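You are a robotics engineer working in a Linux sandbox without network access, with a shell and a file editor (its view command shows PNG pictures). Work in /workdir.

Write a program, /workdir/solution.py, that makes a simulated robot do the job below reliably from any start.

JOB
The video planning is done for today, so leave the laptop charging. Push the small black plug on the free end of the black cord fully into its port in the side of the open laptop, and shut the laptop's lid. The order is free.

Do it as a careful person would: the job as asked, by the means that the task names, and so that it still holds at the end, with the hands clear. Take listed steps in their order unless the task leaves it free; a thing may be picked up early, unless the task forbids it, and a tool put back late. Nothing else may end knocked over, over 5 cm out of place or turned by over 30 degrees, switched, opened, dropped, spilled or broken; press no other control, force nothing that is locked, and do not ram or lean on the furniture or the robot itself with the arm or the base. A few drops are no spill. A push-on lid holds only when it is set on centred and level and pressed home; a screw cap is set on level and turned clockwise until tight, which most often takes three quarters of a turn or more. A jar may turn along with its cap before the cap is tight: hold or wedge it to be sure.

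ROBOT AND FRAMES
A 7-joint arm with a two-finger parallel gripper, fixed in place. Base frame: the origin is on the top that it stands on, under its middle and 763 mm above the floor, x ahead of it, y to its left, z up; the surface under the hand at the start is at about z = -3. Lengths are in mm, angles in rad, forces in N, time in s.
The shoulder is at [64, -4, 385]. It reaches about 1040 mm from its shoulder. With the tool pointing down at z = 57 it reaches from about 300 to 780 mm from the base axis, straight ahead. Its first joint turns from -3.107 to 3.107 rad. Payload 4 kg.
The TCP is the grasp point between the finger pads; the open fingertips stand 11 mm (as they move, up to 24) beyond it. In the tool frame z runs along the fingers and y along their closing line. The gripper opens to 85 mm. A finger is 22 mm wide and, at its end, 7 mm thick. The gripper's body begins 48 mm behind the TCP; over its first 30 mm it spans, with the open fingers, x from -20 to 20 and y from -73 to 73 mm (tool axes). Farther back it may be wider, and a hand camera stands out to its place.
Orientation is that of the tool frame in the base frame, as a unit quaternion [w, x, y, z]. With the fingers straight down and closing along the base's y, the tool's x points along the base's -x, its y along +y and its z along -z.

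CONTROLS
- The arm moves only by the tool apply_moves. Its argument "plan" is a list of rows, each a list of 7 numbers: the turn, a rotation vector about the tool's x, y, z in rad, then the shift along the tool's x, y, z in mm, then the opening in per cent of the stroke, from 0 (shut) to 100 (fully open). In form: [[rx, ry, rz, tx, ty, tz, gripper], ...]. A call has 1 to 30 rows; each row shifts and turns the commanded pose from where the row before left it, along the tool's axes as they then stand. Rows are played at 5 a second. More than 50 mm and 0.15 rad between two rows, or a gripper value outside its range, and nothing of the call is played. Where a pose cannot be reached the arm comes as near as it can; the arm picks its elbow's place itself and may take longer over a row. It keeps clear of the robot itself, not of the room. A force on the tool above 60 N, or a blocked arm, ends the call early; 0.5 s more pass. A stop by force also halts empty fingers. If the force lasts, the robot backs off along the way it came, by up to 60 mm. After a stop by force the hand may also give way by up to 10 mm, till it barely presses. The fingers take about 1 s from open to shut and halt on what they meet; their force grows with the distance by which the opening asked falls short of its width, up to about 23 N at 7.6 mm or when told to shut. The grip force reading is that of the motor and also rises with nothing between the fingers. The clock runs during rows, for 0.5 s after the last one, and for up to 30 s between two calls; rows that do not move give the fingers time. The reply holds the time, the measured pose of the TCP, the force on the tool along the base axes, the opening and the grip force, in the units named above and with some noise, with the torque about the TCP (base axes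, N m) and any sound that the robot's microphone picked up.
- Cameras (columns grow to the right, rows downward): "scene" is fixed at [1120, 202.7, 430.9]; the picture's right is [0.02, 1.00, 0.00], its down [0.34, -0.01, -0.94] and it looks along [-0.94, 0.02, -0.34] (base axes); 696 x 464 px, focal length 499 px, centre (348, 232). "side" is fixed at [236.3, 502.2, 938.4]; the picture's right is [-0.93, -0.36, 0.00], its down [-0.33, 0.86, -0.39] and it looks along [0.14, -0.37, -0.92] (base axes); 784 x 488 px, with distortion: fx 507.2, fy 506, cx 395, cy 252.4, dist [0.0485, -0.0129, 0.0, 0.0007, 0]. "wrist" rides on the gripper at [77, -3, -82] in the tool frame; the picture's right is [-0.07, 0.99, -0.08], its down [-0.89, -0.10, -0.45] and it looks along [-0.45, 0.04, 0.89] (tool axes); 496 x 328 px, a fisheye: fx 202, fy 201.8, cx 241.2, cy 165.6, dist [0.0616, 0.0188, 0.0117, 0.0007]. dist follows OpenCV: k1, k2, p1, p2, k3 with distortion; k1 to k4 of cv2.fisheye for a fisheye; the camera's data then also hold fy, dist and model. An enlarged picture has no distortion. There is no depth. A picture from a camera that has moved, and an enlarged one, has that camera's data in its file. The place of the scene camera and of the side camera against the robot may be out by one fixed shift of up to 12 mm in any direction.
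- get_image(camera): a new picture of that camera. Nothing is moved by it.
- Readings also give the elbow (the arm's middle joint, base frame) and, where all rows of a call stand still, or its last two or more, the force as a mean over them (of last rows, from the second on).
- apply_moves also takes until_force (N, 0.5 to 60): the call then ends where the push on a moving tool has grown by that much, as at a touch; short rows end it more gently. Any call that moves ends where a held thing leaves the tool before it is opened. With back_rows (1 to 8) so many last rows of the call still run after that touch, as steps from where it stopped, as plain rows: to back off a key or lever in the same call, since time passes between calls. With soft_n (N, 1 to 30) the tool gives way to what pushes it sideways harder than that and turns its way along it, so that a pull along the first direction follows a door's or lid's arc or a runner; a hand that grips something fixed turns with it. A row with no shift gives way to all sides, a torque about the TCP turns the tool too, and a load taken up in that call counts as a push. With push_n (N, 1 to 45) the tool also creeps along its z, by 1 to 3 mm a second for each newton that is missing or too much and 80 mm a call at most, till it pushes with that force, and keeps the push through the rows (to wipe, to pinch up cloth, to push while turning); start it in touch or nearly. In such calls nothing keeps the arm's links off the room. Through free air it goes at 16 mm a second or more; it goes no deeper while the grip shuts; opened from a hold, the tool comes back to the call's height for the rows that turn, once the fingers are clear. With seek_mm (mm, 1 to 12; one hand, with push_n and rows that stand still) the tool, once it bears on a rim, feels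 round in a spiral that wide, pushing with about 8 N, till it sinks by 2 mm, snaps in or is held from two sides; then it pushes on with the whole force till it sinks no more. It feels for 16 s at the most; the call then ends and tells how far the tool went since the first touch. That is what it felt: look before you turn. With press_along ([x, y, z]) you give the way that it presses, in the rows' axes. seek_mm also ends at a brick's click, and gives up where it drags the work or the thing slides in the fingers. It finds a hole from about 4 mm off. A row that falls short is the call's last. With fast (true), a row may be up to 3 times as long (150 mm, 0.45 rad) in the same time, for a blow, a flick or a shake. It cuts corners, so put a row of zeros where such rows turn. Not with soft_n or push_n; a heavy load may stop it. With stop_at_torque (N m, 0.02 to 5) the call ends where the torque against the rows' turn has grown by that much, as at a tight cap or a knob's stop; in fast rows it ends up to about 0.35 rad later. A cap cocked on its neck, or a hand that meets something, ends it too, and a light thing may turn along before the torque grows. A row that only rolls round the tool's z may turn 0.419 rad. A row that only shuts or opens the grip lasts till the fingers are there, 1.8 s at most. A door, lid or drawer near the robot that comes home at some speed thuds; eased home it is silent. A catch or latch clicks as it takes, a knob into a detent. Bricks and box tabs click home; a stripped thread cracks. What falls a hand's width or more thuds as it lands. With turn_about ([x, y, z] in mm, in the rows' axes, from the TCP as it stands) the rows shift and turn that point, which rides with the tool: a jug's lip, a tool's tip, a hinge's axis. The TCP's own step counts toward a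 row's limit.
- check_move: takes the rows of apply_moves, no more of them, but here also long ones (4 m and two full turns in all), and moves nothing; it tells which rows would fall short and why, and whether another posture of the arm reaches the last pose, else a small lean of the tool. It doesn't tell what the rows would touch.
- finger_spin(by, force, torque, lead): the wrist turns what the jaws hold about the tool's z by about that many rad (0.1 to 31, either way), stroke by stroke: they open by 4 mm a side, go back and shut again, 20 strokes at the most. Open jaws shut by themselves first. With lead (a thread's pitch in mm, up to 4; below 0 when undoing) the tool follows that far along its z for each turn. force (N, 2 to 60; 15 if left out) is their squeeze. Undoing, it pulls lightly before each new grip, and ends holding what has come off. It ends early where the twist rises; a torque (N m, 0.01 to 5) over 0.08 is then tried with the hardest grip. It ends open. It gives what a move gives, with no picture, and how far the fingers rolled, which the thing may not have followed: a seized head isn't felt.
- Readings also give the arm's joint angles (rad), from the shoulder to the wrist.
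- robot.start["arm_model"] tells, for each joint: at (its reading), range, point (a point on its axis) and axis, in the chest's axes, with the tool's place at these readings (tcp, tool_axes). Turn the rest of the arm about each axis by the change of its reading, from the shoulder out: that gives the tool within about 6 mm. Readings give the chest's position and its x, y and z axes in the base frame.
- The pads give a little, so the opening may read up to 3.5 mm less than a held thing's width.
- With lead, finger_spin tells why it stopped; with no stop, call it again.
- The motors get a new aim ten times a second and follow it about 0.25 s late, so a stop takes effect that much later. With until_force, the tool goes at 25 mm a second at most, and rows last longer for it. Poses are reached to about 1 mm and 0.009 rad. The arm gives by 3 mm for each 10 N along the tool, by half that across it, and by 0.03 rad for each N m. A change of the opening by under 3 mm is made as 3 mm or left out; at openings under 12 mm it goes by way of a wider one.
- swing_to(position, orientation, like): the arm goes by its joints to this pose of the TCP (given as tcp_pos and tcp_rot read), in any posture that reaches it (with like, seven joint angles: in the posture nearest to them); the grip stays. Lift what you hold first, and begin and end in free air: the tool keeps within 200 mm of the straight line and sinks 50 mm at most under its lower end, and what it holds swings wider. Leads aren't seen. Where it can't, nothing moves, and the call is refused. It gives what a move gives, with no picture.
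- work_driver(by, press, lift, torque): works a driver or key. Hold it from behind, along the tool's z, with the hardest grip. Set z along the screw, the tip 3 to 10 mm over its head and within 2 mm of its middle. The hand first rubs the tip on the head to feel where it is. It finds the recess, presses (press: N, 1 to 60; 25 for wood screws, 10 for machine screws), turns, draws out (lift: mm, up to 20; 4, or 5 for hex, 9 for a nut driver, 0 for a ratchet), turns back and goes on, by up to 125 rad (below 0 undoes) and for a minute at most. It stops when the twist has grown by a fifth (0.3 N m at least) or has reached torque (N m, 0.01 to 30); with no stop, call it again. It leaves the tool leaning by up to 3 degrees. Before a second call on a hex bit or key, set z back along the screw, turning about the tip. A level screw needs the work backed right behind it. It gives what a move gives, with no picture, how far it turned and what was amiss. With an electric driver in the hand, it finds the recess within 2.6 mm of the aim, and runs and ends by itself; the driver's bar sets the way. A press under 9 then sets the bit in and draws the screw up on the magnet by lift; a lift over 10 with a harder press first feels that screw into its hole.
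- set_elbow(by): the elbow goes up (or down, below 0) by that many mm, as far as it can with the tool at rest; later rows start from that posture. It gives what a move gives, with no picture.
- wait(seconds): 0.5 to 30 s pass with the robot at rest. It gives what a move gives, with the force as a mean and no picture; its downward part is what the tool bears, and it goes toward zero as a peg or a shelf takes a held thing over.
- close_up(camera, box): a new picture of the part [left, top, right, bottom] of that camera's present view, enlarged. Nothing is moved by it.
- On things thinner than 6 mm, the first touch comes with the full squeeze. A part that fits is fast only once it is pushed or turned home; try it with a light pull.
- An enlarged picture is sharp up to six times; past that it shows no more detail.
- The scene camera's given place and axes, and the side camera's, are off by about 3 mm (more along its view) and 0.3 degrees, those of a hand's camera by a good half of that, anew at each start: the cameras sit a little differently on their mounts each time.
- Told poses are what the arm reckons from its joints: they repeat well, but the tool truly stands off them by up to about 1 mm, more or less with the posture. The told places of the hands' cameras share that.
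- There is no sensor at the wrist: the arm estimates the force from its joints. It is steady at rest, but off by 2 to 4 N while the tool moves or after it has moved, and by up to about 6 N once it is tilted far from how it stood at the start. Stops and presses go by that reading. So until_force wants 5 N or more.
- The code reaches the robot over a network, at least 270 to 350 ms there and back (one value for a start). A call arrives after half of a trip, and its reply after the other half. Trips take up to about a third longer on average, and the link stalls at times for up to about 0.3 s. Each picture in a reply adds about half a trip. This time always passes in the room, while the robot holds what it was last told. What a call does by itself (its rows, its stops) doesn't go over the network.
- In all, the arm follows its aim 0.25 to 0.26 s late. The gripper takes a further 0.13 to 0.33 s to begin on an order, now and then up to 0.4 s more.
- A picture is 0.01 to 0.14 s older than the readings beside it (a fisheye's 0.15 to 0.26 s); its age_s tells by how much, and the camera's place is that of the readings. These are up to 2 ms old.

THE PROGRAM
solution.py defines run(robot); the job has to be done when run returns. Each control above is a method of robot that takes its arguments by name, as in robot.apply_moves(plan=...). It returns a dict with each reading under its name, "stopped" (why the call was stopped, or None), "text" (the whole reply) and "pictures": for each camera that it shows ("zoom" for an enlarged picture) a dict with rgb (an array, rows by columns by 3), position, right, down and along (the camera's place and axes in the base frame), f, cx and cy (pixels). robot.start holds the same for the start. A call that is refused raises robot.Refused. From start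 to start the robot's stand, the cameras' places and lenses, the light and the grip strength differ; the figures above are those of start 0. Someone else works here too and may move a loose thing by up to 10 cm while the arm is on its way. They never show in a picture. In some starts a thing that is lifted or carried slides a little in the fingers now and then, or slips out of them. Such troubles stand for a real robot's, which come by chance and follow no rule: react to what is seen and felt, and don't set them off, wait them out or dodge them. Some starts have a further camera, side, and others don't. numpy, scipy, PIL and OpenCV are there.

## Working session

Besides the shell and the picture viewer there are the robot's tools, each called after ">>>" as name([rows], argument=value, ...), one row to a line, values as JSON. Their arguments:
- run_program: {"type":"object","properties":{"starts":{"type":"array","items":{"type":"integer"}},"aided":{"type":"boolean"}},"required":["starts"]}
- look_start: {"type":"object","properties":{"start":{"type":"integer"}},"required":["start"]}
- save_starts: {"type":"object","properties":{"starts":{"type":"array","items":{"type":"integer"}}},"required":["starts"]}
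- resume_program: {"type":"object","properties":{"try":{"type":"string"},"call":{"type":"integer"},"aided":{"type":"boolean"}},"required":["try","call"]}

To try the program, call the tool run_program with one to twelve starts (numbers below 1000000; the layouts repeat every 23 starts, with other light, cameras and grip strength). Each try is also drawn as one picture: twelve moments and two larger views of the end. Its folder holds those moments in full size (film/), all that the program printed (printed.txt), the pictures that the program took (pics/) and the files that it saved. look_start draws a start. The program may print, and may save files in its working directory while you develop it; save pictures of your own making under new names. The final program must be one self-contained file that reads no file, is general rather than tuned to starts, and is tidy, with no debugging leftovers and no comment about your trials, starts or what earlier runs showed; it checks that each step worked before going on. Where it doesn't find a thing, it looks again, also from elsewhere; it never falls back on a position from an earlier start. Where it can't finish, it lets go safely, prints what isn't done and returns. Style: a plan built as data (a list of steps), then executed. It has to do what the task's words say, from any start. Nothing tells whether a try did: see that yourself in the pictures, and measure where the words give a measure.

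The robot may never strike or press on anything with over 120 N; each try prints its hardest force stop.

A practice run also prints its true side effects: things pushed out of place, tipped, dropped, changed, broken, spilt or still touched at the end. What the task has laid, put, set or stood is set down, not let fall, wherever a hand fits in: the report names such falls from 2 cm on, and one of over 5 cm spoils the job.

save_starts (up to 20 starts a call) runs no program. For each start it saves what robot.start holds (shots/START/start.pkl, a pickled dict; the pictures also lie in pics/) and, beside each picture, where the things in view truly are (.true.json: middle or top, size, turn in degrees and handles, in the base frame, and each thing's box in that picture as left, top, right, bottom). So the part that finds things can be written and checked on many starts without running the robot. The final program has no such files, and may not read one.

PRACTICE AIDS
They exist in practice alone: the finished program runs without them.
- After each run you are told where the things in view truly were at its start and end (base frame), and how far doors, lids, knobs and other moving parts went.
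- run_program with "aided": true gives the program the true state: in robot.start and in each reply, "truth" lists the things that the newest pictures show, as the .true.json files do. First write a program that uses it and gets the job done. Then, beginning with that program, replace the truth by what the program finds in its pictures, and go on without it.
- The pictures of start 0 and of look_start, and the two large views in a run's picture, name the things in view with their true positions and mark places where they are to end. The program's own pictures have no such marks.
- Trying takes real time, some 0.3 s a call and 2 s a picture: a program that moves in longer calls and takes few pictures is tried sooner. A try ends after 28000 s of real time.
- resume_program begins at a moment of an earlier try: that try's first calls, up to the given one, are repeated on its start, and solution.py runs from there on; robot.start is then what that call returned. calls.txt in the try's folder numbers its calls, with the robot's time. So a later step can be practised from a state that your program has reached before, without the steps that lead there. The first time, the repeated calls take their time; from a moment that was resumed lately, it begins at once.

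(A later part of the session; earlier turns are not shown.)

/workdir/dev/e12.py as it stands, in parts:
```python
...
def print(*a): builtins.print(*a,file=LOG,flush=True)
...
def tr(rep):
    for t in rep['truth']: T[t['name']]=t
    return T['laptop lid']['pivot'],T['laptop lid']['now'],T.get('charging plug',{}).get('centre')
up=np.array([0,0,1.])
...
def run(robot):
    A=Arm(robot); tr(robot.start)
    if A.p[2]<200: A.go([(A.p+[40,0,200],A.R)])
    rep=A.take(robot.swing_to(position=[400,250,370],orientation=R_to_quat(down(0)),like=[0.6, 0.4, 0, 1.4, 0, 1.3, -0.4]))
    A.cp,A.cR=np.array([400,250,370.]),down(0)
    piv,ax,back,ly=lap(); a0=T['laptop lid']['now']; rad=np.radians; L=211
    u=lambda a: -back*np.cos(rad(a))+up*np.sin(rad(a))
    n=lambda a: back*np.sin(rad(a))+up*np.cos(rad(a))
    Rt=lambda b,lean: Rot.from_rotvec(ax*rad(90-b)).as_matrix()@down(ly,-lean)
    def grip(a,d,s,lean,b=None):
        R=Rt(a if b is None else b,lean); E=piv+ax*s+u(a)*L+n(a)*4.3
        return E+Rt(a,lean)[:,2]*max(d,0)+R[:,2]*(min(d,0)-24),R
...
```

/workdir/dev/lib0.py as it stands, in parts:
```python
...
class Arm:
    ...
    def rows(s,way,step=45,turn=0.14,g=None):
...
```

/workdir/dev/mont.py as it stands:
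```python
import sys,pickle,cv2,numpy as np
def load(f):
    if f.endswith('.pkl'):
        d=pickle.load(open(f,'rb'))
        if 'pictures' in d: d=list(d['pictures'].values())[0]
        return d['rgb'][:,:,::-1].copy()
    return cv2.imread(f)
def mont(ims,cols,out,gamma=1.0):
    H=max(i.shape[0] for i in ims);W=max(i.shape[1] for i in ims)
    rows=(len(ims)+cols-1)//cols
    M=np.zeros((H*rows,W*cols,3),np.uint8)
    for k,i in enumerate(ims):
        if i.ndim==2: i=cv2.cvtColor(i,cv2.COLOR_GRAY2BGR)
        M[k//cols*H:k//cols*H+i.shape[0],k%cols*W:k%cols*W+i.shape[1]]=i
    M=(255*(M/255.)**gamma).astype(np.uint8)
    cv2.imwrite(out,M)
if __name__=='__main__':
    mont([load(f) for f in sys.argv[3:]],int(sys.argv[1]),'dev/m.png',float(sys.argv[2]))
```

View /workdir/dev/m.png

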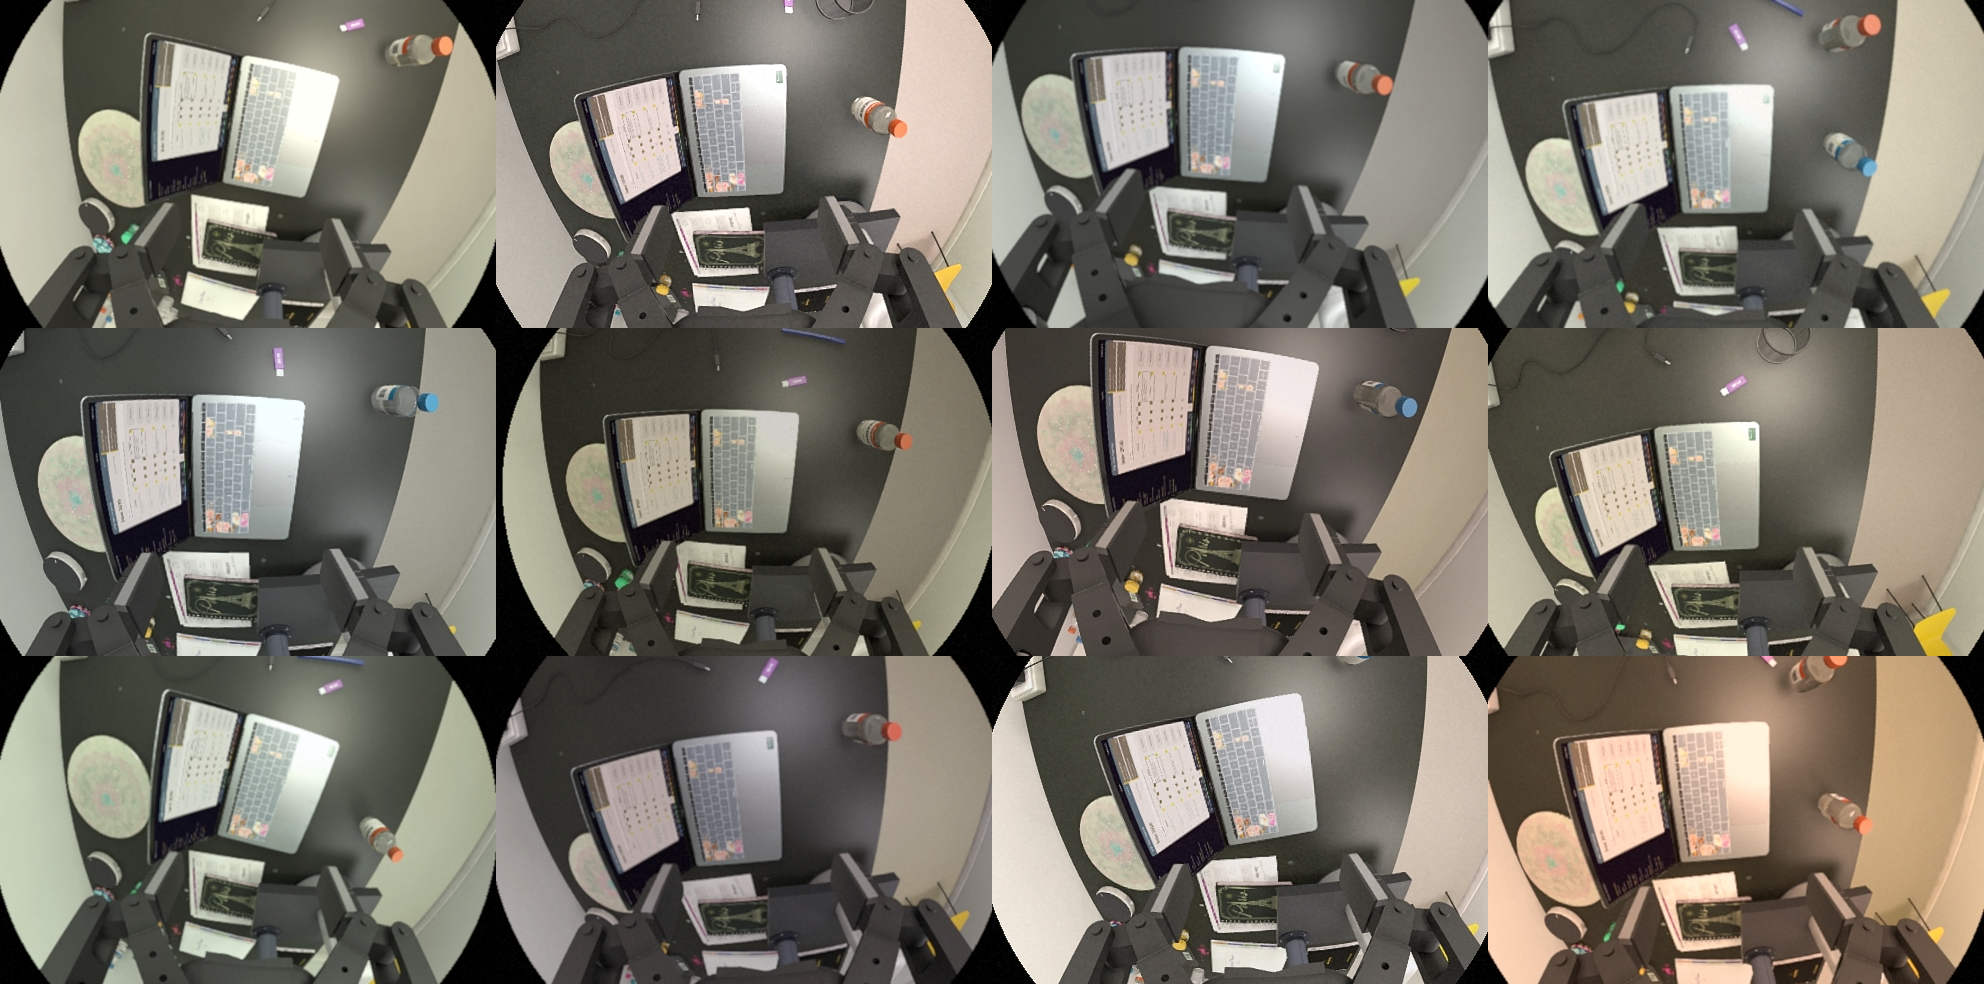

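```bash
cd /workdir && cat > dev/mm.py <<'EOF'
import sys,cv2
from mont import *
name=sys.argv[1]; size=int(sys.argv[2]); gamma=float(sys.argv[3]); ids=sys.argv[4].split(',') if len(sys.argv)>4 else range(1,13)
ims=[cv2.resize(load(f'runs/007_start{i}/{n}.pkl'),(size,size),interpolation=cv2.INTER_AREA) for n in name.split(',') for i in ids]
mont(ims,int(sys.argv[5]) if len(sys.argv)>5 else 4,'dev/m.png',gamma)
EOF
python3 dev/mm.py b_plug 400 0.7; cp dev/m.png dev/m1.png; python3 dev/mm.py c_plug 330 0.7
```

```text
(no output)
```

View /workdir/dev/m1.png

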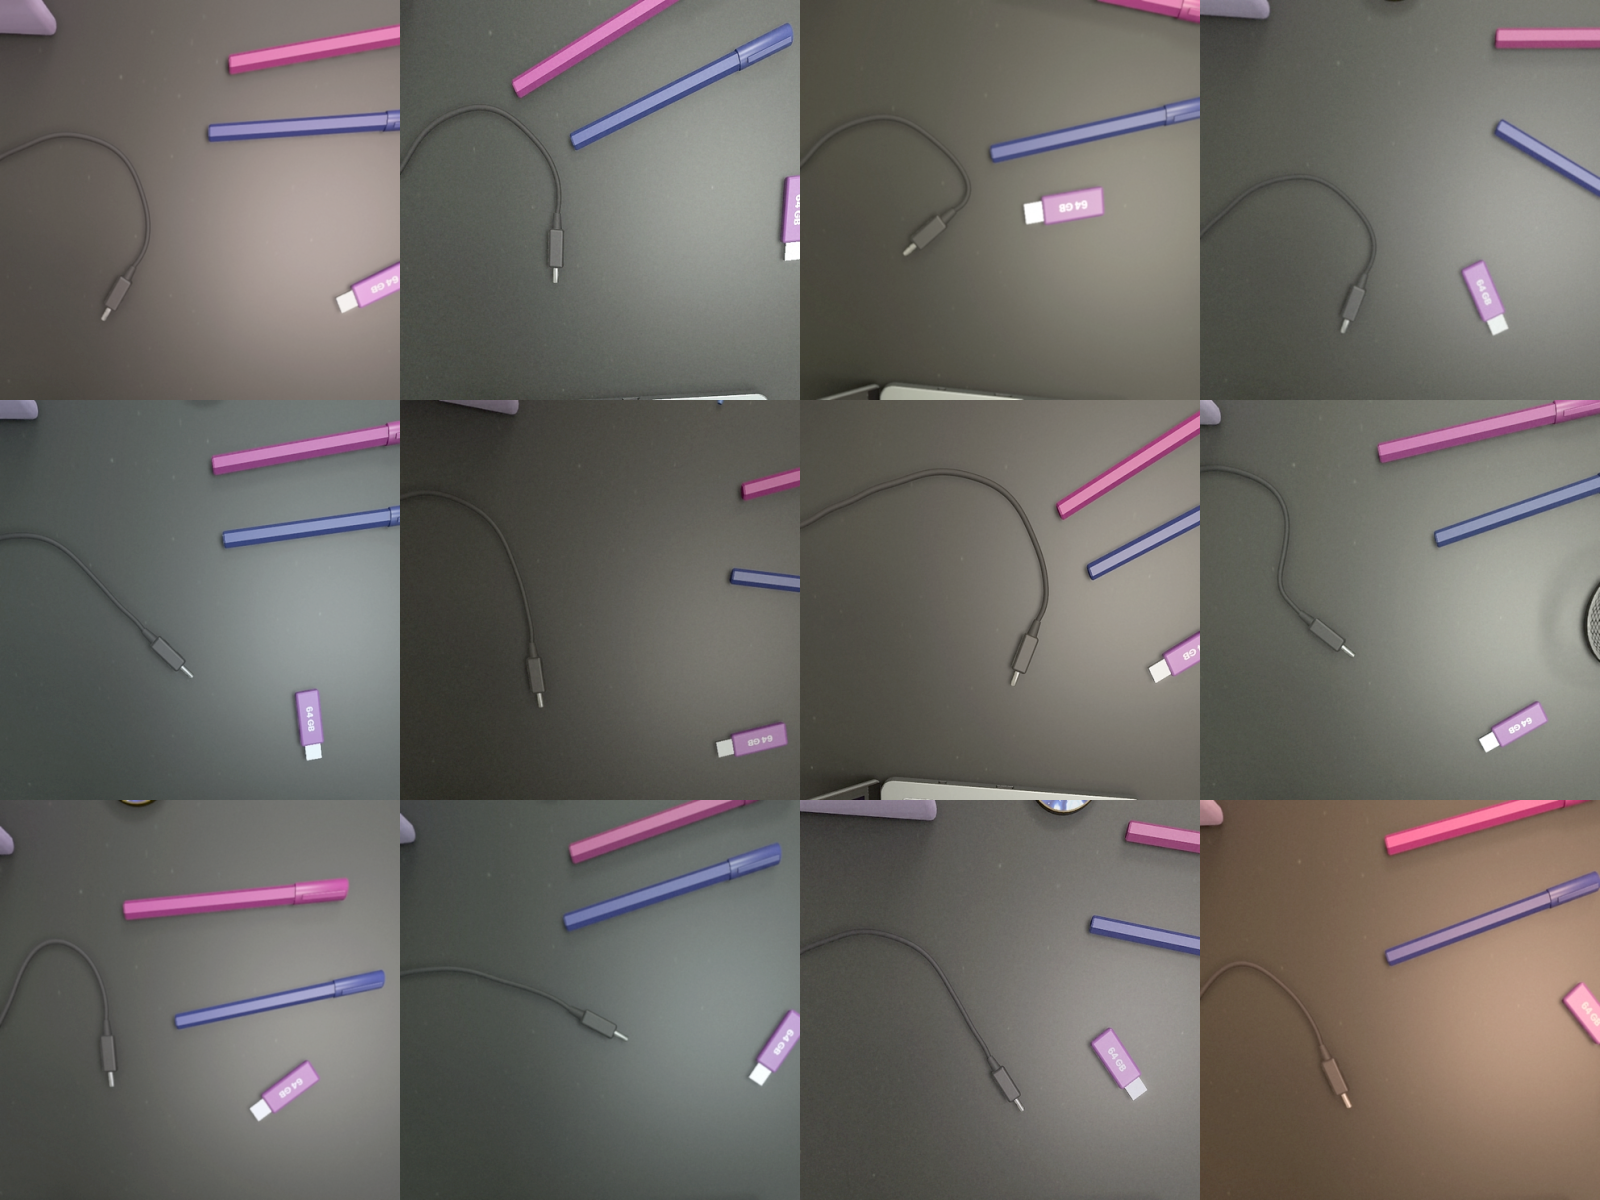

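View /workdir/dev/m.png

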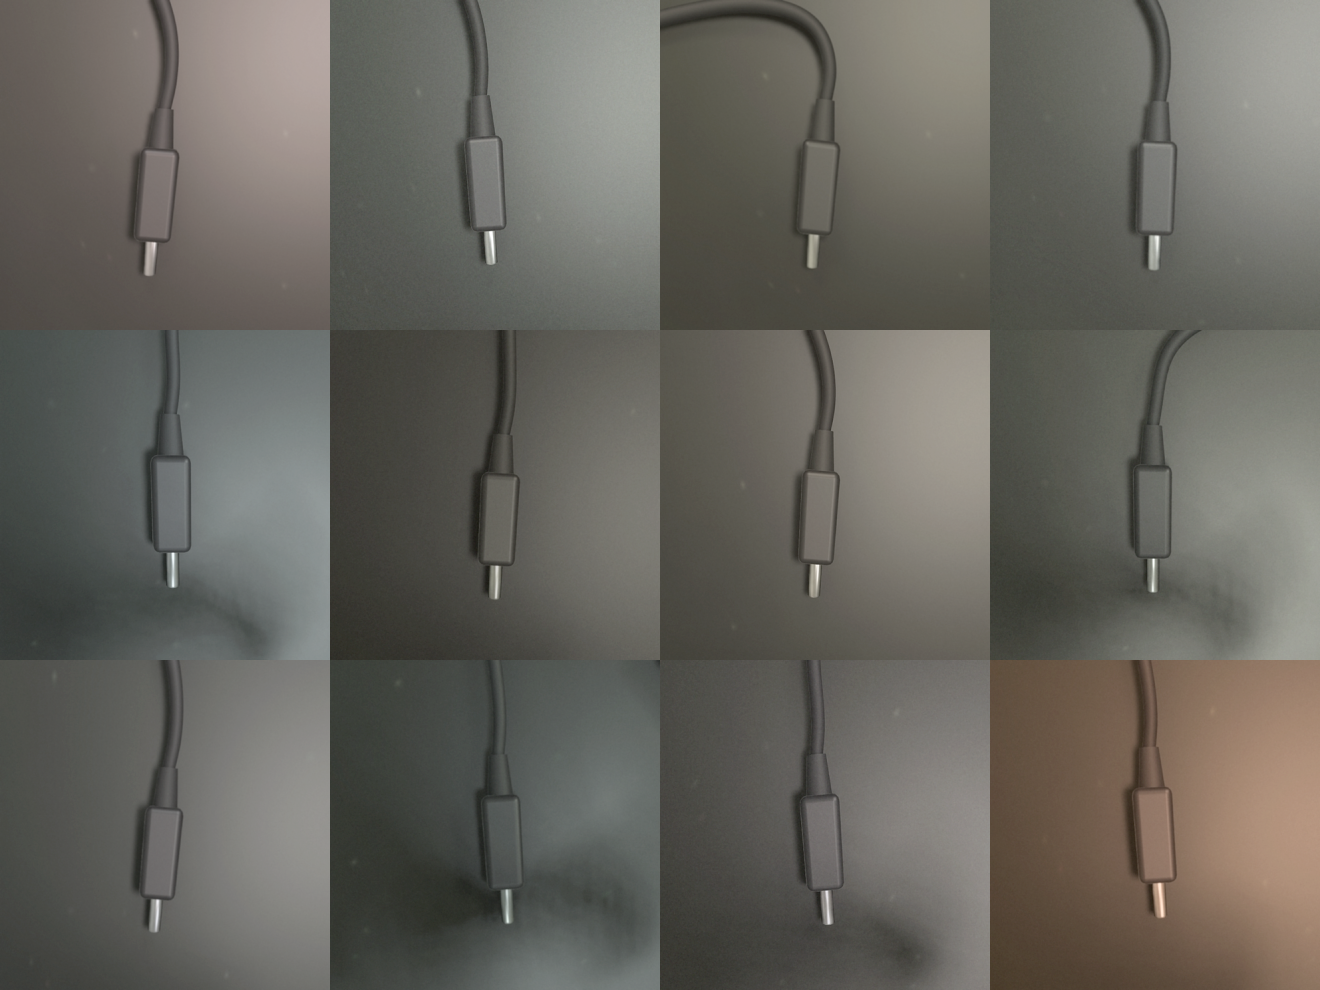

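```bash
cd /workdir && python3 dev/mm.py d_side,e_port,f_plug,g_hand,i_hand,j_hand,k_seat 270 0.7 2,4,5,6,9,12 6
```

```text
(no output)
```

View /workdir/dev/m.png

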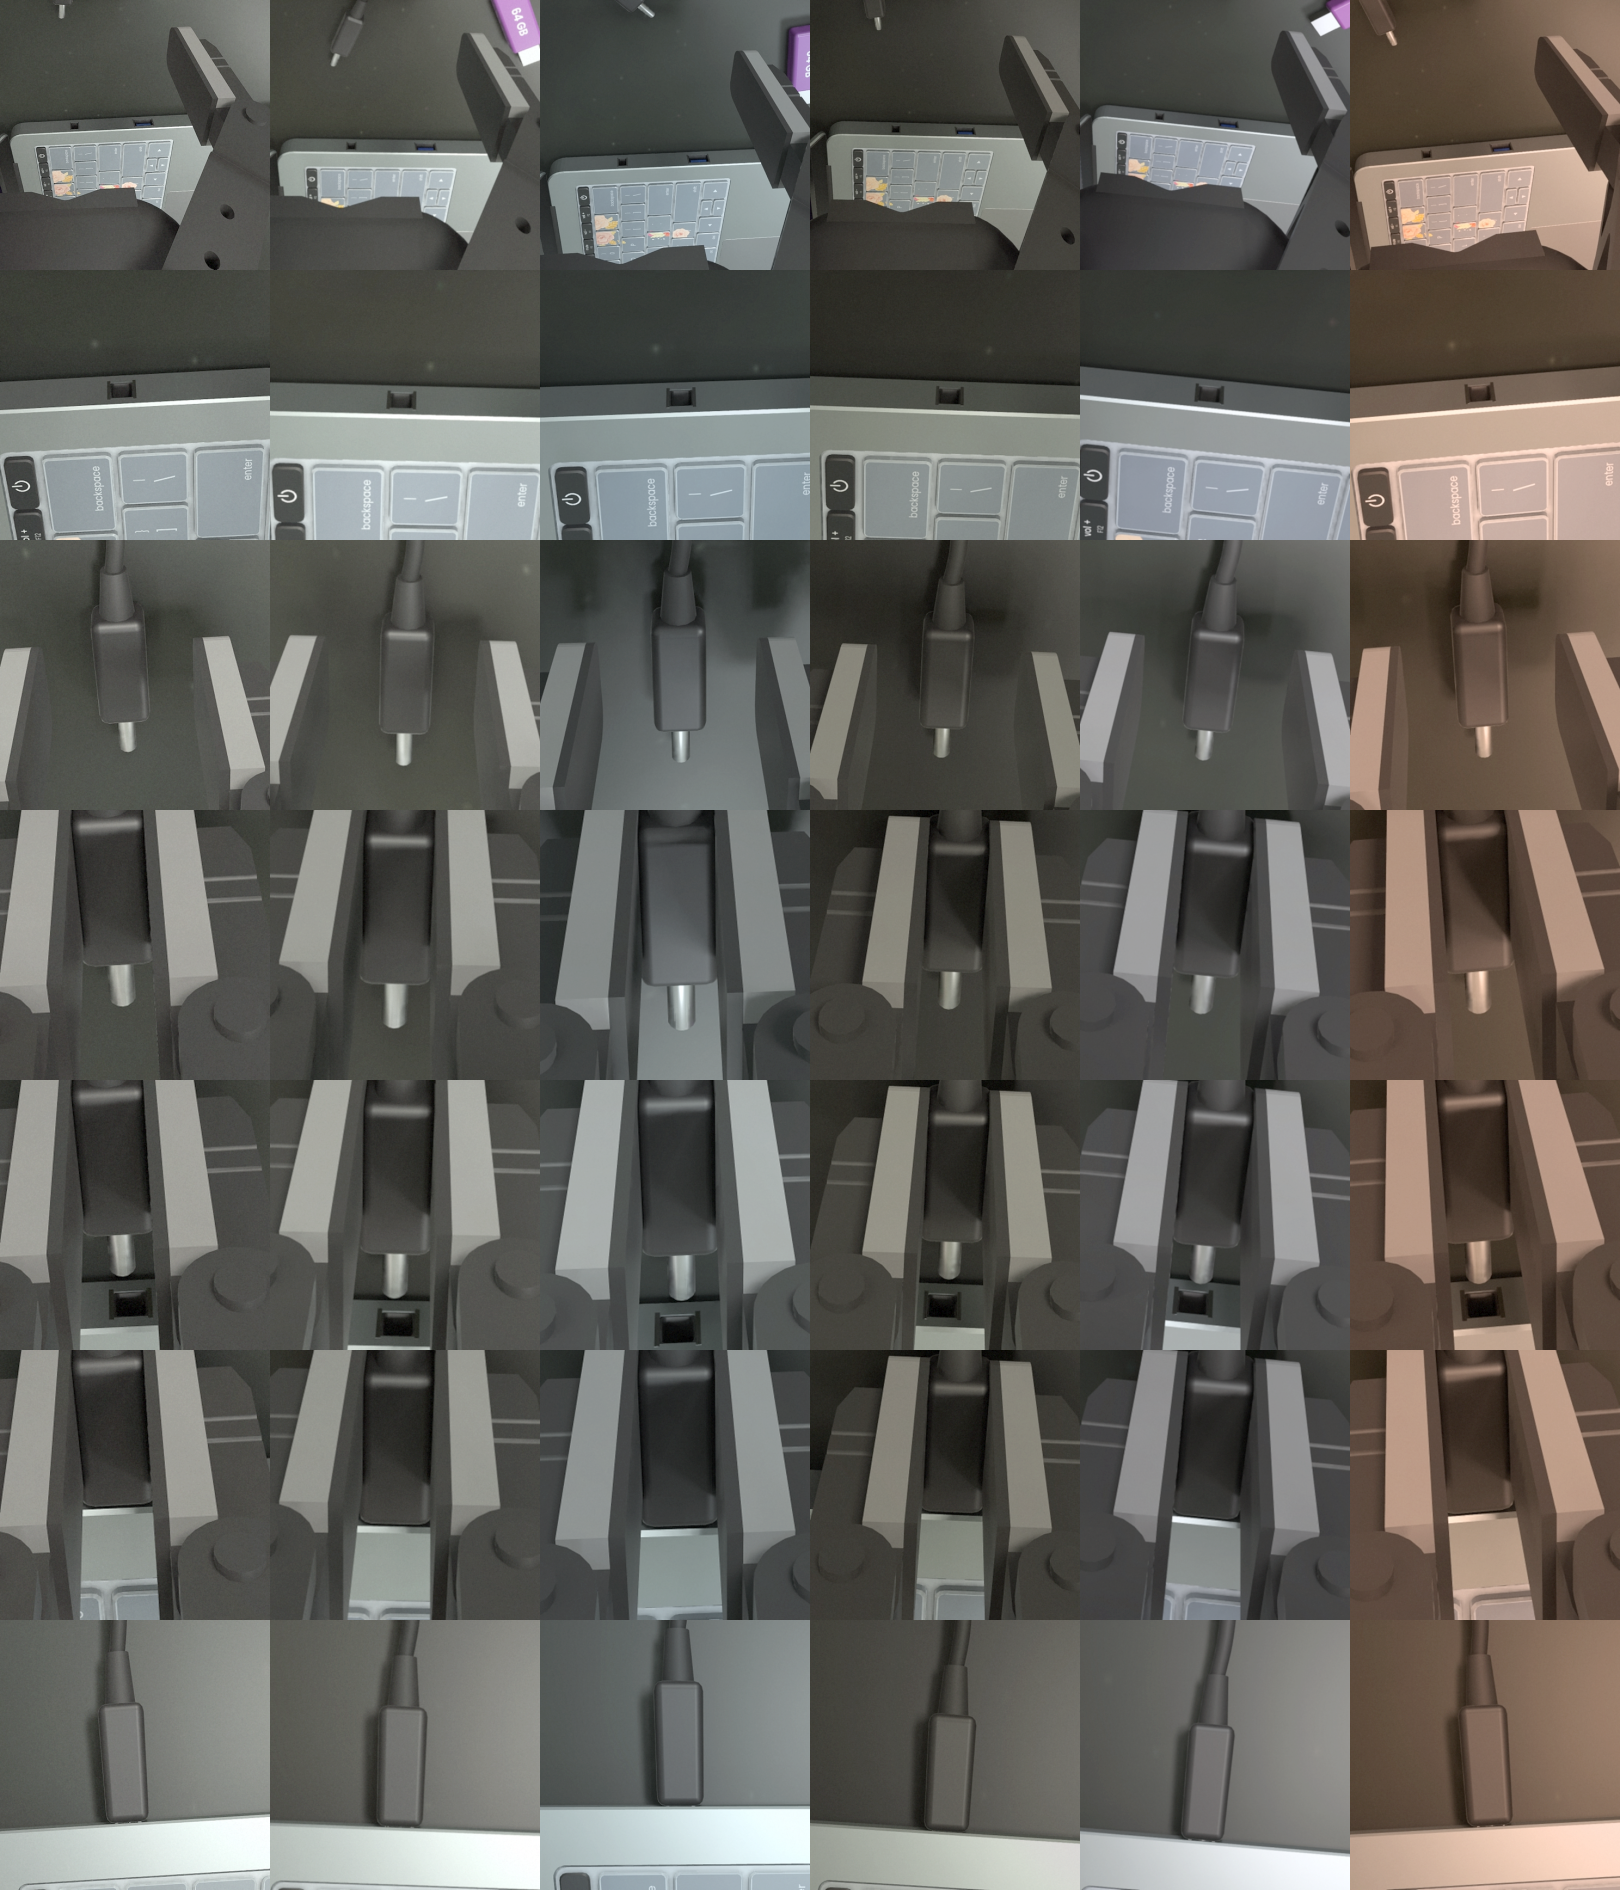

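```bash
cd /workdir && python3 dev/mm.py a_lid,b_lap,l_lap 400 0.8 2,5,9,12 4
```

```text
(no output)
```

View /workdir/dev/m.png

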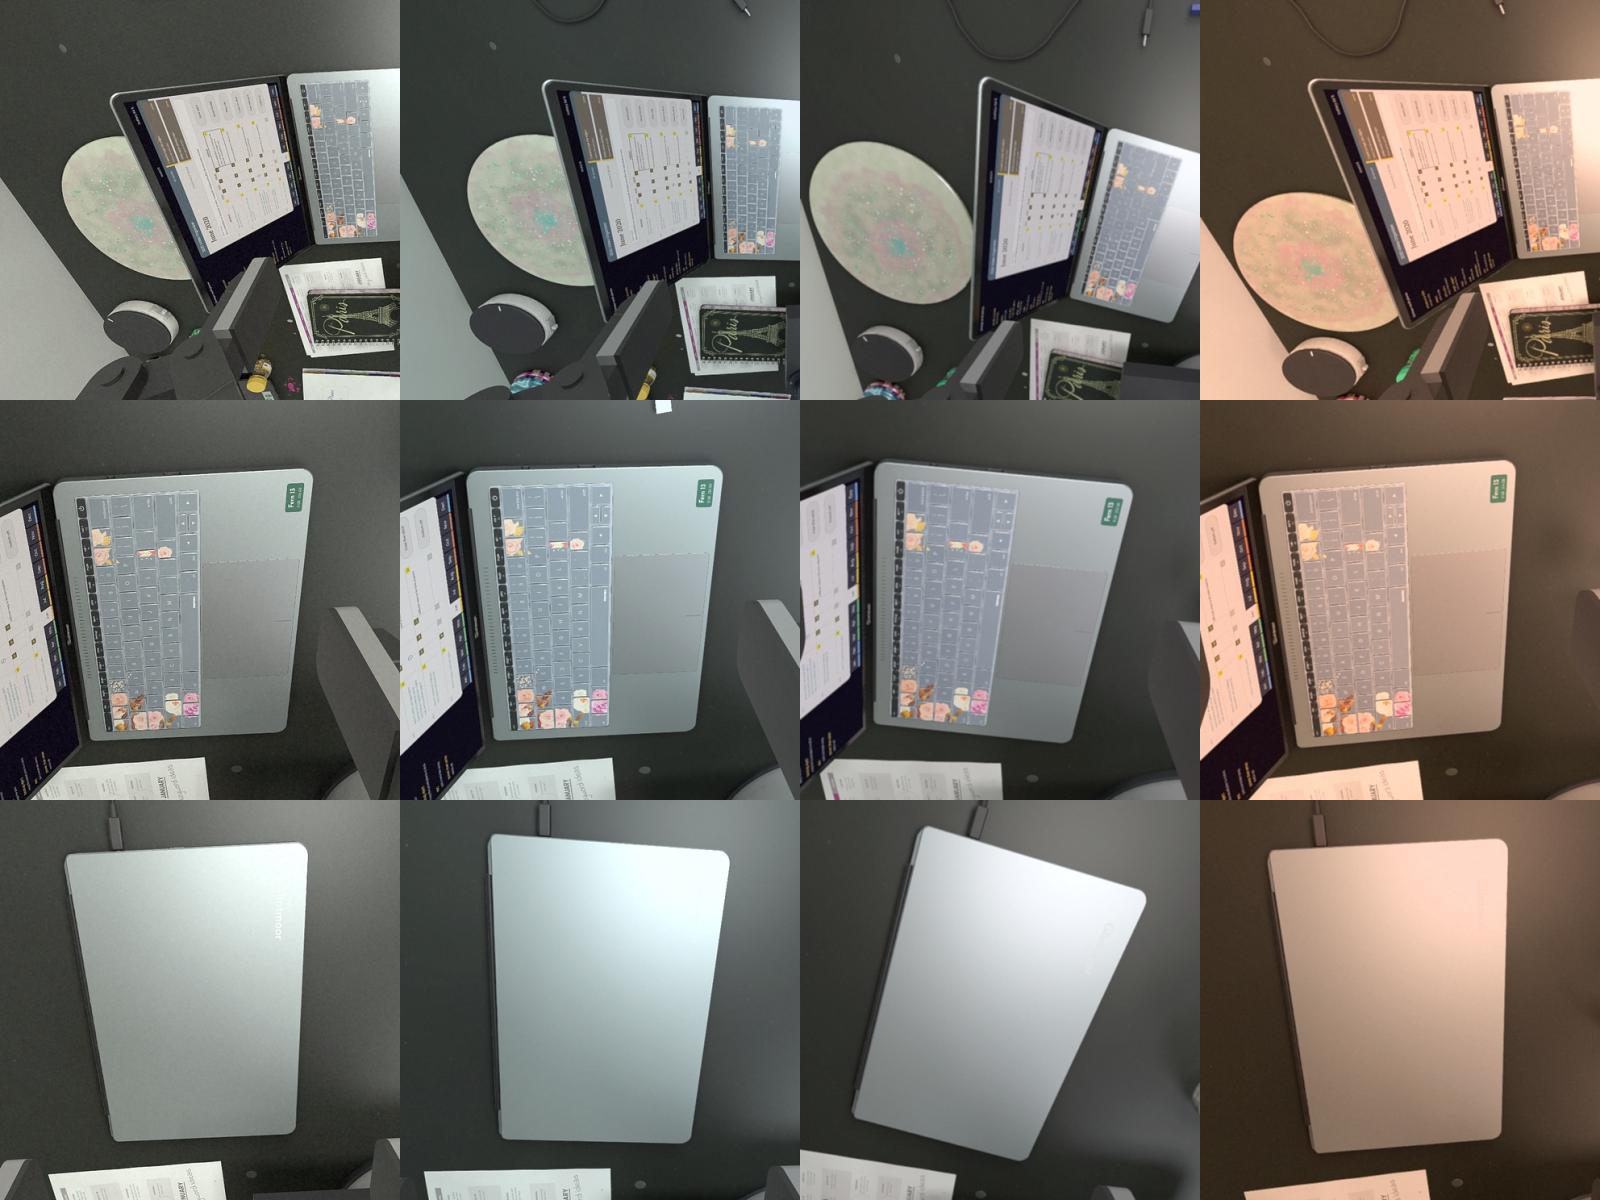

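```bash
cd /workdir && cat > dev/vis.py <<'EOF'
from dataclasses import dataclass, replace

import cv2
import numpy as np
from scipy.ndimage import gaussian_filter1d
from scipy.optimize import least_squares
from scipy.spatial.transform import Rotation

UP = np.array([0.0, 0.0, 1.0])
DECK_WIDTH, DECK_DEPTH = 304.0, 208.0


def heading(yaw):
    return np.array([np.cos(yaw), np.sin(yaw), 0.0])


def span(low, high, step):
    return np.arange(low, high + step / 2, step)


def plane(origin, row_axis, rows, column_axis, columns):
    """A grid of points in space, rows by columns by 3."""
    return origin + rows[:, None, None] * row_axis + columns[None, :, None] * column_axis


class View:
    """A picture of the wrist camera that is read by places in space instead of by pixels."""

    def __init__(self, picture):
        self.lens = picture
        self.position = np.array(picture["position"], float)
        self.axes = np.array([picture["right"], picture["down"], picture["along"]], float)
        self.grey = np.asarray(picture["rgb"], np.float32).mean(axis=2)

    def pixels(self, points):
        x, y, z = np.moveaxis((points - self.position) @ self.axes.T, -1, 0)
        lens = self.lens
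        if lens.get("model") == "fisheye":
            radius = np.hypot(x, y) + 1e-9
            angle = np.arctan2(radius, z)
            scale = angle * np.polyval([*lens["dist"][::-1], 1.0], angle ** 2) / radius
        else:
            scale = 1 / np.maximum(z, 1.0)
        return (lens["cx"] + lens["f"] * x * scale,
                lens["cy"] + lens.get("fy", lens["f"]) * y * scale)

    def covers(self, points):
        u, v = self.pixels(points)
        height, width = self.grey.shape
        return (u > 1) & (u < width - 2) & (v > 1) & (v < height - 2)

    def brightness(self, grid):
        u, v = self.pixels(grid)
        return cv2.remap(self.grey, np.float32(u - PIX), np.float32(v - PIX), cv2.INTER_LINEAR,
                         borderMode=cv2.BORDER_REPLICATE)

    def tone(self, grid):
        """Log brightness: its differences don't depend on the light."""
        return np.log(self.brightness(grid) + 10)
PIX=0.0

@dataclass
class Laptop:
    """The laptop's deck: the middle of its top, the way its port's side faces, and its size."""
    middle: np.ndarray
    yaw: float
    width: float
    depth: float

    @property
    def side(self):
        return heading(self.yaw)

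    @property
    def back(self):
        return heading(self.yaw + np.pi / 2)

    def edges(self):
        """For each edge: its outward normal, its distance from the middle and half its length."""
        w, d = self.width / 2, self.depth / 2
        return [(self.side, w, d), (-self.side, w, d), (self.back, d, w), (-self.back, d, w)]


def spot_deck(view, near):
    """The bright rectangle of a deck's size with the clearest four edges, and how clear they are."""
    step, best = 3.0, (0.0, None)
    ticks = span(-360, 360, step)
    for yaw in np.radians(span(-40, 40, 2)):
        grid = plane(near, heading(yaw + np.pi / 2), ticks, heading(yaw), ticks)
        tone = cv2.GaussianBlur(view.tone(grid), (0, 0), 0.8)
        rise_back, rise_side = (np.clip(g, -0.2, 0.2) for g in np.gradient(tone))
        rise_side = cv2.blur(rise_side, (1, int(0.9 * DECK_DEPTH / step) | 1))
        rise_back = cv2.blur(rise_back, (int(0.9 * DECK_WIDTH / step) | 1, 1))
        for scale in span(0.92, 1.08, 0.02):
            w, d = (round(scale * size / 2 / step) for size in (DECK_WIDTH, DECK_DEPTH))
            edges = np.array([np.roll(rise_side, w, 1), -np.roll(rise_side, -w, 1),
                              np.roll(rise_back, d, 0), -np.roll(rise_back, -d, 0)])
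            score = (edges.min(axis=0) + edges.mean(axis=0))[d:-d, w:-w] / 0.4
            row, column = np.unravel_index(score.argmax(), score.shape)
            if score[row, column] > best[0]:
                best = score[row, column], Laptop(grid[row + d, column + w], yaw, 2 * w * step, 2 * d * step)
    return best


def edge_points(view, laptop, edge, reach):
    """Where the view shows the fall from bright to dark along one edge of the deck."""
    normal, distance, half = laptop.edges()[edge]
    grid = plane(laptop.middle + normal * distance, np.cross(UP, normal), np.linspace(-0.75, 0.75, 25) * half,
                 normal, span(-reach, reach, 0.2))
    slope = gaussian_filter1d(view.brightness(grid), 3, axis=1, order=1, mode="nearest")
    points = grid[np.arange(len(grid)), slope.argmin(axis=1)]
    return points[view.covers(points)]


def fit_deck(views, laptop):
    """Fits place, height, turn and size to the edges in views from different places."""
    for reach in (9, 4):
        seen = [(view.position, edge, edge_points(view, laptop, edge, reach)) for view in views for edge in range(4)]

        def misfit(values):
            trial = Laptop(values[:3], *values[3:])
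            errors = [[(trial.width - DECK_WIDTH) / 5]]
            for eye, edge, points in seen:
                normal, distance, _ = trial.edges()[edge]
                rays = points - eye
                on_deck = eye + rays * (values[2] - eye[2]) / rays[:, 2:]
                errors.append((on_deck - trial.middle) @ normal - distance)
            return np.concatenate(errors)

        fit = least_squares(misfit, [*laptop.middle, laptop.yaw, laptop.width, laptop.depth],
                            loss="soft_l1", f_scale=0.5, x_scale=[1, 1, 1, 0.01, 1, 1])
        laptop = Laptop(fit.x[:3], *fit.x[3:])
    return np.mean(np.abs(fit.fun) < 1.5), laptop
EOF
cat > dev/t1.py <<'EOF'
import pickle,time,sys
import vis
from vis import *
np.set_printoptions(suppress=True,precision=1,linewidth=200)
def ld(i,n):
    d=pickle.load(open(f'runs/007_start{i}/{n}.pkl','rb')); return View(list(d['pictures'].values())[0]),{t['name']:t for t in d['truth']}
if __name__=='__main__':
  for i in range(1,13):
    a,T=ld(i,'a'); t=time.time(); s,l=spot_deck(a,np.array([350,250,6.])); t=time.time()-t
    lid=T['laptop lid']; piv=np.array(lid['pivot']); ax=-np.array(lid['axis']); ly=np.arctan2(ax[1],ax[0])
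    q,f=fit_deck([ld(i,'a_lap')[0],ld(i,'b_lap')[0]],l)
    F=np.array([f.side,f.back,UP])
    print(i,f'{t:.1f}s {s:.2f} {q:.2f} yaw {np.degrees(l.yaw-ly):.1f} {np.degrees(f.yaw-ly):.2f} w {f.width:.1f} d {f.depth:.1f}',F@(piv-l.middle),F@(piv-f.middle),f'{(F@(piv-f.middle))[1]-f.depth/2:.1f}', f"shut {spot_deck(ld(i,'l')[0],np.array([350,250,12.]))[0]:.2f} none {spot_deck(ld(i,'c')[0],np.array([350,250,12.]))[0]:.2f}")
EOF
python3 dev/t1.py
```

```text
1 0.2s 0.94 1.00 yaw 0.3 0.10 w 304.2 d 210.1 [  5.9 101.6  -4. ] [  4.6 104.   -0.8] -1.1 shut 0.84 none 0.39
2 0.2s 0.96 1.00 yaw 0.6 -0.11 w 303.9 d 209.7 [-2.2 98.  -4. ] [ 0.4 99.8  1.7] -5.1 shut 0.99 none 0.30Traceback (most recent call last):
  File "/workdir/dev/t1.py", line 13, in <module>
    print(i,f'{t:.1f}s {s:.2f} {q:.2f} yaw {np.degrees(l.yaw-ly):.1f} {np.degrees(f.yaw-ly):.2f} w {f.width:.1f} d {f.depth:.1f}',F@(piv-l.middle),F@(piv-f.middle),f'{(F@(piv-f.middle))[1]-f.depth/2:.1f}', f"shut {spot_deck(ld(i,'l')[0],np.array([350,250,12.]))[0]:.2f} none {spot_deck(ld(i,'c')[0],np.array([350,250,12.]))[0]:.2f}")
                                                                                                                                                                                                                                ~~^^^^^^^
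  File "/workdir/dev/t1.py", line 6, in ld
    d=pickle.load(open(f'runs/007_start{i}/{n}.pkl','rb')); return View(list(d['pictures'].values())[0]),{t['name']:t for t in d['truth']}
                  ~~~~^^^^^^^^^^^^^^^^^^^^^^^^^^^^^^^^^^^
FileNotFoundError: [Errno 2] No such file or directory: 'runs/007_start3/l.pkl'
```

```bash
cd /workdir && sed -i 's/, f"shut {spot.*$/,piv,T.get("laptop",{}).get("centre"),T.get("laptop",{}).get("size"))/' dev/t1.py && python3 dev/t1.py; cat shots/0/pics/000_wrist.json; python3 -c "
import pickle
d=pickle.load(open('runs/007_start2/a_lap.pkl','rb'));print({k:v for k,v in d['pictures']['zoom'].items() if k!='rgb'})"
```

```text
1 0.2s 0.94 1.00 yaw 0.3 0.10 w 304.2 d 210.1 [  5.9 101.6  -4. ] [  4.6 104.   -0.8] -1.1 [387. 312.   2.] None None
2 0.2s 0.96 1.00 yaw 0.6 -0.11 w 303.9 d 209.7 [-2.2 98.  -4. ] [ 0.4 99.8  1.7] -5.1 [307. 369.   2.] None None
3 0.2s 0.99 1.00 yaw -1.1 -0.08 w 304.6 d 210.1 [ 0.8 99.  -2. ] [ 0.6 99.9 -1.9] -5.1 [313. 361.   4.] None None
4 0.2s 1.00 1.00 yaw -0.9 -0.24 w 304.5 d 209.7 [  1.9 100.5   2. ] [  2.4 102.6  -0.6] -2.3 [305. 358.   8.] None None
5 0.2s 0.98 1.00 yaw -0.6 0.20 w 303.5 d 209.5 [  1.8 103.4   2. ] [ -2.8 104.8  -6.2] 0.0 [345. 345.   8.] None None
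6 0.2s 1.00 1.00 yaw 0.3 -0.02 w 304.1 d 209.8 [  2.8 103.6   2. ] [  3.7 104.1   0.8] -0.8 [332. 344.   8.] None None
7 0.2s 1.00 1.00 yaw -0.6 0.26 w 304.5 d 210.2 [ 1.6 98.8  3. ] [  2.6 101.4   2.9] -3.8 [364. 318.   9.] None None
8 0.2s 0.99 1.00 yaw -1.4 0.06 w 304.1 d 210.1 [ -1.6 100.5  -2. ] [ -0.2 102.4  -0.1] -2.7 [278. 387.   4.] None None
9 0.2s 1.00 1.00 yaw 0.4 -0.07 w 304.6 d 210.5 [  1.9 101.3  -3. ] [  2.5 103.4   2.6] -1.9 [362. 302.   3.] None None
10 0.2s 0.98 1.00 yaw -0.3 -0.06 w 304.8 d 210.8 [  1.3 105.5   3. ] [ -1.5 106.   -0.9] 0.6 [304. 390.   9.] None None
11 0.2s 0.96 1.00 yaw 0.5 0.04 w 303.2 d 209.6 [ -0.3 103.9   4. ] [ -0.6 104.6  -1.4] -0.2 [359. 341.  10.] None None
12 0.2s 0.98 1.00 yaw -0.6 0.14 w 303.7 d 209.9 [ -1.7 102.    2. ] [ -0.7 102.6  -1.4] -2.3 [365. 349.   8.] None None
{"position": [392.4, -29.6, 428.0], "right": [0.0718, 0.9942, 0.0796], "down": [0.8885, -0.1, 0.4479], "along": [0.4533, 0.0386, -0.8906], "f": 202.0, "cx": 241.2, "cy": 165.6, "fy": 201.8, "dist": [0.0616, 0.0188, 0.0117, 0.0007], "model": "fisheye", "age_s": 0.223}{'position': array([481.8, 248.6, 451.7]), 'right': array([-0.0611, -0.9981,  0.0092]), 'down': array([-0.8787,  0.0582,  0.4739]), 'along': array([-0.4735,  0.0209, -0.8806]), 'f': 585.8, 'cx': 260.9, 'cy': 333.2, 'age_s': 0.175}
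```

```bash
cd /workdir && sed -i 's/DECK_WIDTH, DECK_DEPTH = 304.0, 208.0/DECK_WIDTH, DECK_DEPTH = 304.0, 210.0/' dev/vis.py && cat >> dev/vis.py <<'EOF'

PIN_LENGTH, PIN_RADIUS, BODY_LENGTH, BODY_WIDTH = 10.0, 1.8, 26.0, 11.0

def plug_pattern(step, with_pin):
    """The plug from above: a bright pin, the dark outline of the body and the dark sleeve."""
    x, y = np.meshgrid(span(-27, 27, step / 3), np.abs(span(-9, 9, step / 3)))
    front, side = BODY_LENGTH / 2, BODY_WIDTH / 2
    pattern = np.zeros(x.shape, np.float32)
    pattern[(np.abs(x) < front + 0.3) & (y < side + 0.5)] = -1
    pattern[(np.abs(x) < front - 1) & (y < side - 1)] = -0.2
    pattern[(x > front) & (y < 3.8 - 0.13 * (x - front))] = -0.7
    if with_pin:
        pattern[(x < -front) & (x > -front - PIN_LENGTH) & (y < PIN_RADIUS)] = 1.5
    return cv2.blur(pattern, (3, 3))[::3, ::3]


def fine_detail(image, step):
    return image - cv2.GaussianBlur(image, (0, 0), 3 / step)


def spot_plug(view, near, reach, yaws, step, with_pin=True):
    """The best match of the plug's pattern: how good it is, the body's middle and the way to the cord."""
    pattern = fine_detail(plug_pattern(step, with_pin), step)
    middle = np.array(pattern.shape) // 2
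    best = (0.0, None, None)
    for yaw in yaws:
        grid = plane(near, heading(yaw + np.pi / 2), span(-reach - 9, reach + 9, step),
                     heading(yaw), span(-reach - 27, reach + 27, step))
        match = cv2.matchTemplate(fine_detail(view.tone(grid), step), pattern, cv2.TM_CCOEFF_NORMED)
        row, column = np.unravel_index(match.argmax(), match.shape)
        if match[row, column] > best[0]:
            best = match[row, column], grid[row + middle[0], column + middle[1]], yaw
    return best
EOF
cat > dev/t2.py <<'EOF'
from t1 import *
for i in range(1,13):
    b,T=ld(i,'b_plug'); P=np.array(T['charging plug']['centre']); py=np.radians(T['charging plug']['yaw']-90)
    near=np.r_[b.position[:2],3]
    t=time.time(); s,p,y=spot_plug(b,near,170,np.radians(span(-180,175,5)),1.0); t=time.time()-t
    # best false match
    u,v=b.pixels(P); g=b.grey.copy(); m=np.zeros(g.shape,np.uint8); cv2.circle(m,(int(u),int(v)),52,1,-1); b.grey=cv2.inpaint(g.astype(np.uint8),m,3,cv2.INPAINT_TELEA).astype(np.float32)
    s2,p2,_=spot_plug(b,near,170,np.radians(span(-180,175,5)),1.0)
    al=ld(i,'a_lap')[0]; s3=spot_plug(al,np.array([350,250,3.]),170,np.radians(span(-180,175,5)),1.0)[0]
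    c,T=ld(i,'c_plug'); t2=time.time(); sf,pf,yf=spot_plug(c,p,15,y+np.radians(span(-8,8,.5)),0.3); t2=time.time()-t2
    print(i,f'{t:.1f}s {s:.2f} false {s2:.2f} {s3:.2f}',p-P,f'{np.degrees(y-py):.1f} | {t2:.1f}s {sf:.2f}',pf-P,f'{np.degrees(yf-py):.1f}')
EOF
python3 dev/t2.py
```

```text
1 0.7s 0.68 false 0.42 0.43 [-3.   0.4  7. ] -1.0 | 0.1s 0.70 [-1.5  2.7  7. ] 0.5
2 0.6s 0.65 false 0.48 0.39 [0.3 3.8 7. ] 3.0 | 0.1s 0.63 [1.7 2.8 7. ] 1.0
3 0.6s 0.61 false 0.48 0.44 [-0.9  4.3  4. ] 0.0 | 0.1s 0.73 [1.9 2.8 4. ] 0.5
4 0.4s 0.57 false 0.45 0.42 [-3.7  1.1  0. ] -2.0 | 0.1s 0.68 [-2.   1.5  0. ] 0.5
5 0.6s 0.58 false 0.42 0.41 [ 1.8 -0.2  1. ] 2.0 | 0.1s 0.56 [1.2 1.7 1. ] 1.5
6 0.6s 0.54 false 0.45 0.42 [-38.4  -6.4   0. ] -181.0 | 0.1s 0.43 [-38.1  -7.8   0. ] -178.5
7 0.5s 0.68 false 0.39 0.41 [-1.4  3.1  0. ] 0.0 | 0.1s 0.68 [-0.2  3.   0. ] 1.0
8 0.4s 0.67 false 0.42 0.44 [-0.2  1.   4. ] -1.0 | 0.1s 0.66 [-1.5  1.8  4. ] 1.5
9 0.5s 0.62 false 0.51 0.46 [-1.9  0.9  6. ] 3.0 | 0.1s 0.63 [-1.3  1.2  6. ] 1.0
10 0.5s 0.68 false 0.43 0.45 [ 2.2 -1.2  0. ] 2.0 | 0.1s 0.55 [ 0.4 -0.1  0. ] 3.5
11 0.4s 0.58 false 0.42 0.39 [-0.5  0.3 -1. ] 3.0 | 0.1s 0.56 [-1.1  0.2 -1. ] 1.5
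12 0.6s 0.55 false 0.49 0.44 [0.2 3.1 0. ] 1.0 | 0.1s 0.56 [0.2 2.4 0. ] 2.5
```

```bash
cd /workdir && cat > dev/t3.py <<'EOF'
from t1 import *
from mont import mont
ims=[]
for n in ['b_plug','c_plug']:
  for i in range(1,13):
    c,T=ld(i,n); P=np.array(T['charging plug']['centre']); py=np.radians(T['charging plug']['yaw']-90)
    sf,pf,yf=spot_plug(c,P+[0,0,3],8,[py],0.3)
    g=plane(pf,heading(py+np.pi/2),span(-10,10,.15),heading(py),span(-28,32,.15))
    t=c.tone(g); t=t-np.median(t); im=np.clip(128+t*200,0,255).astype(np.uint8); im=cv2.cvtColor(im,cv2.COLOR_GRAY2BGR)
    for x in (-23,-13,13,23): im[:8,int((x+28)/.15)]=(0,0,255)
    for y in (-5.5,0,5.5): im[int((y+10)/.15),180:190]=(0,0,255)
    ims.append(im)
mont(ims,4,'dev/m.png')
EOF
python3 dev/t3.py
```

```text
(no output)
```

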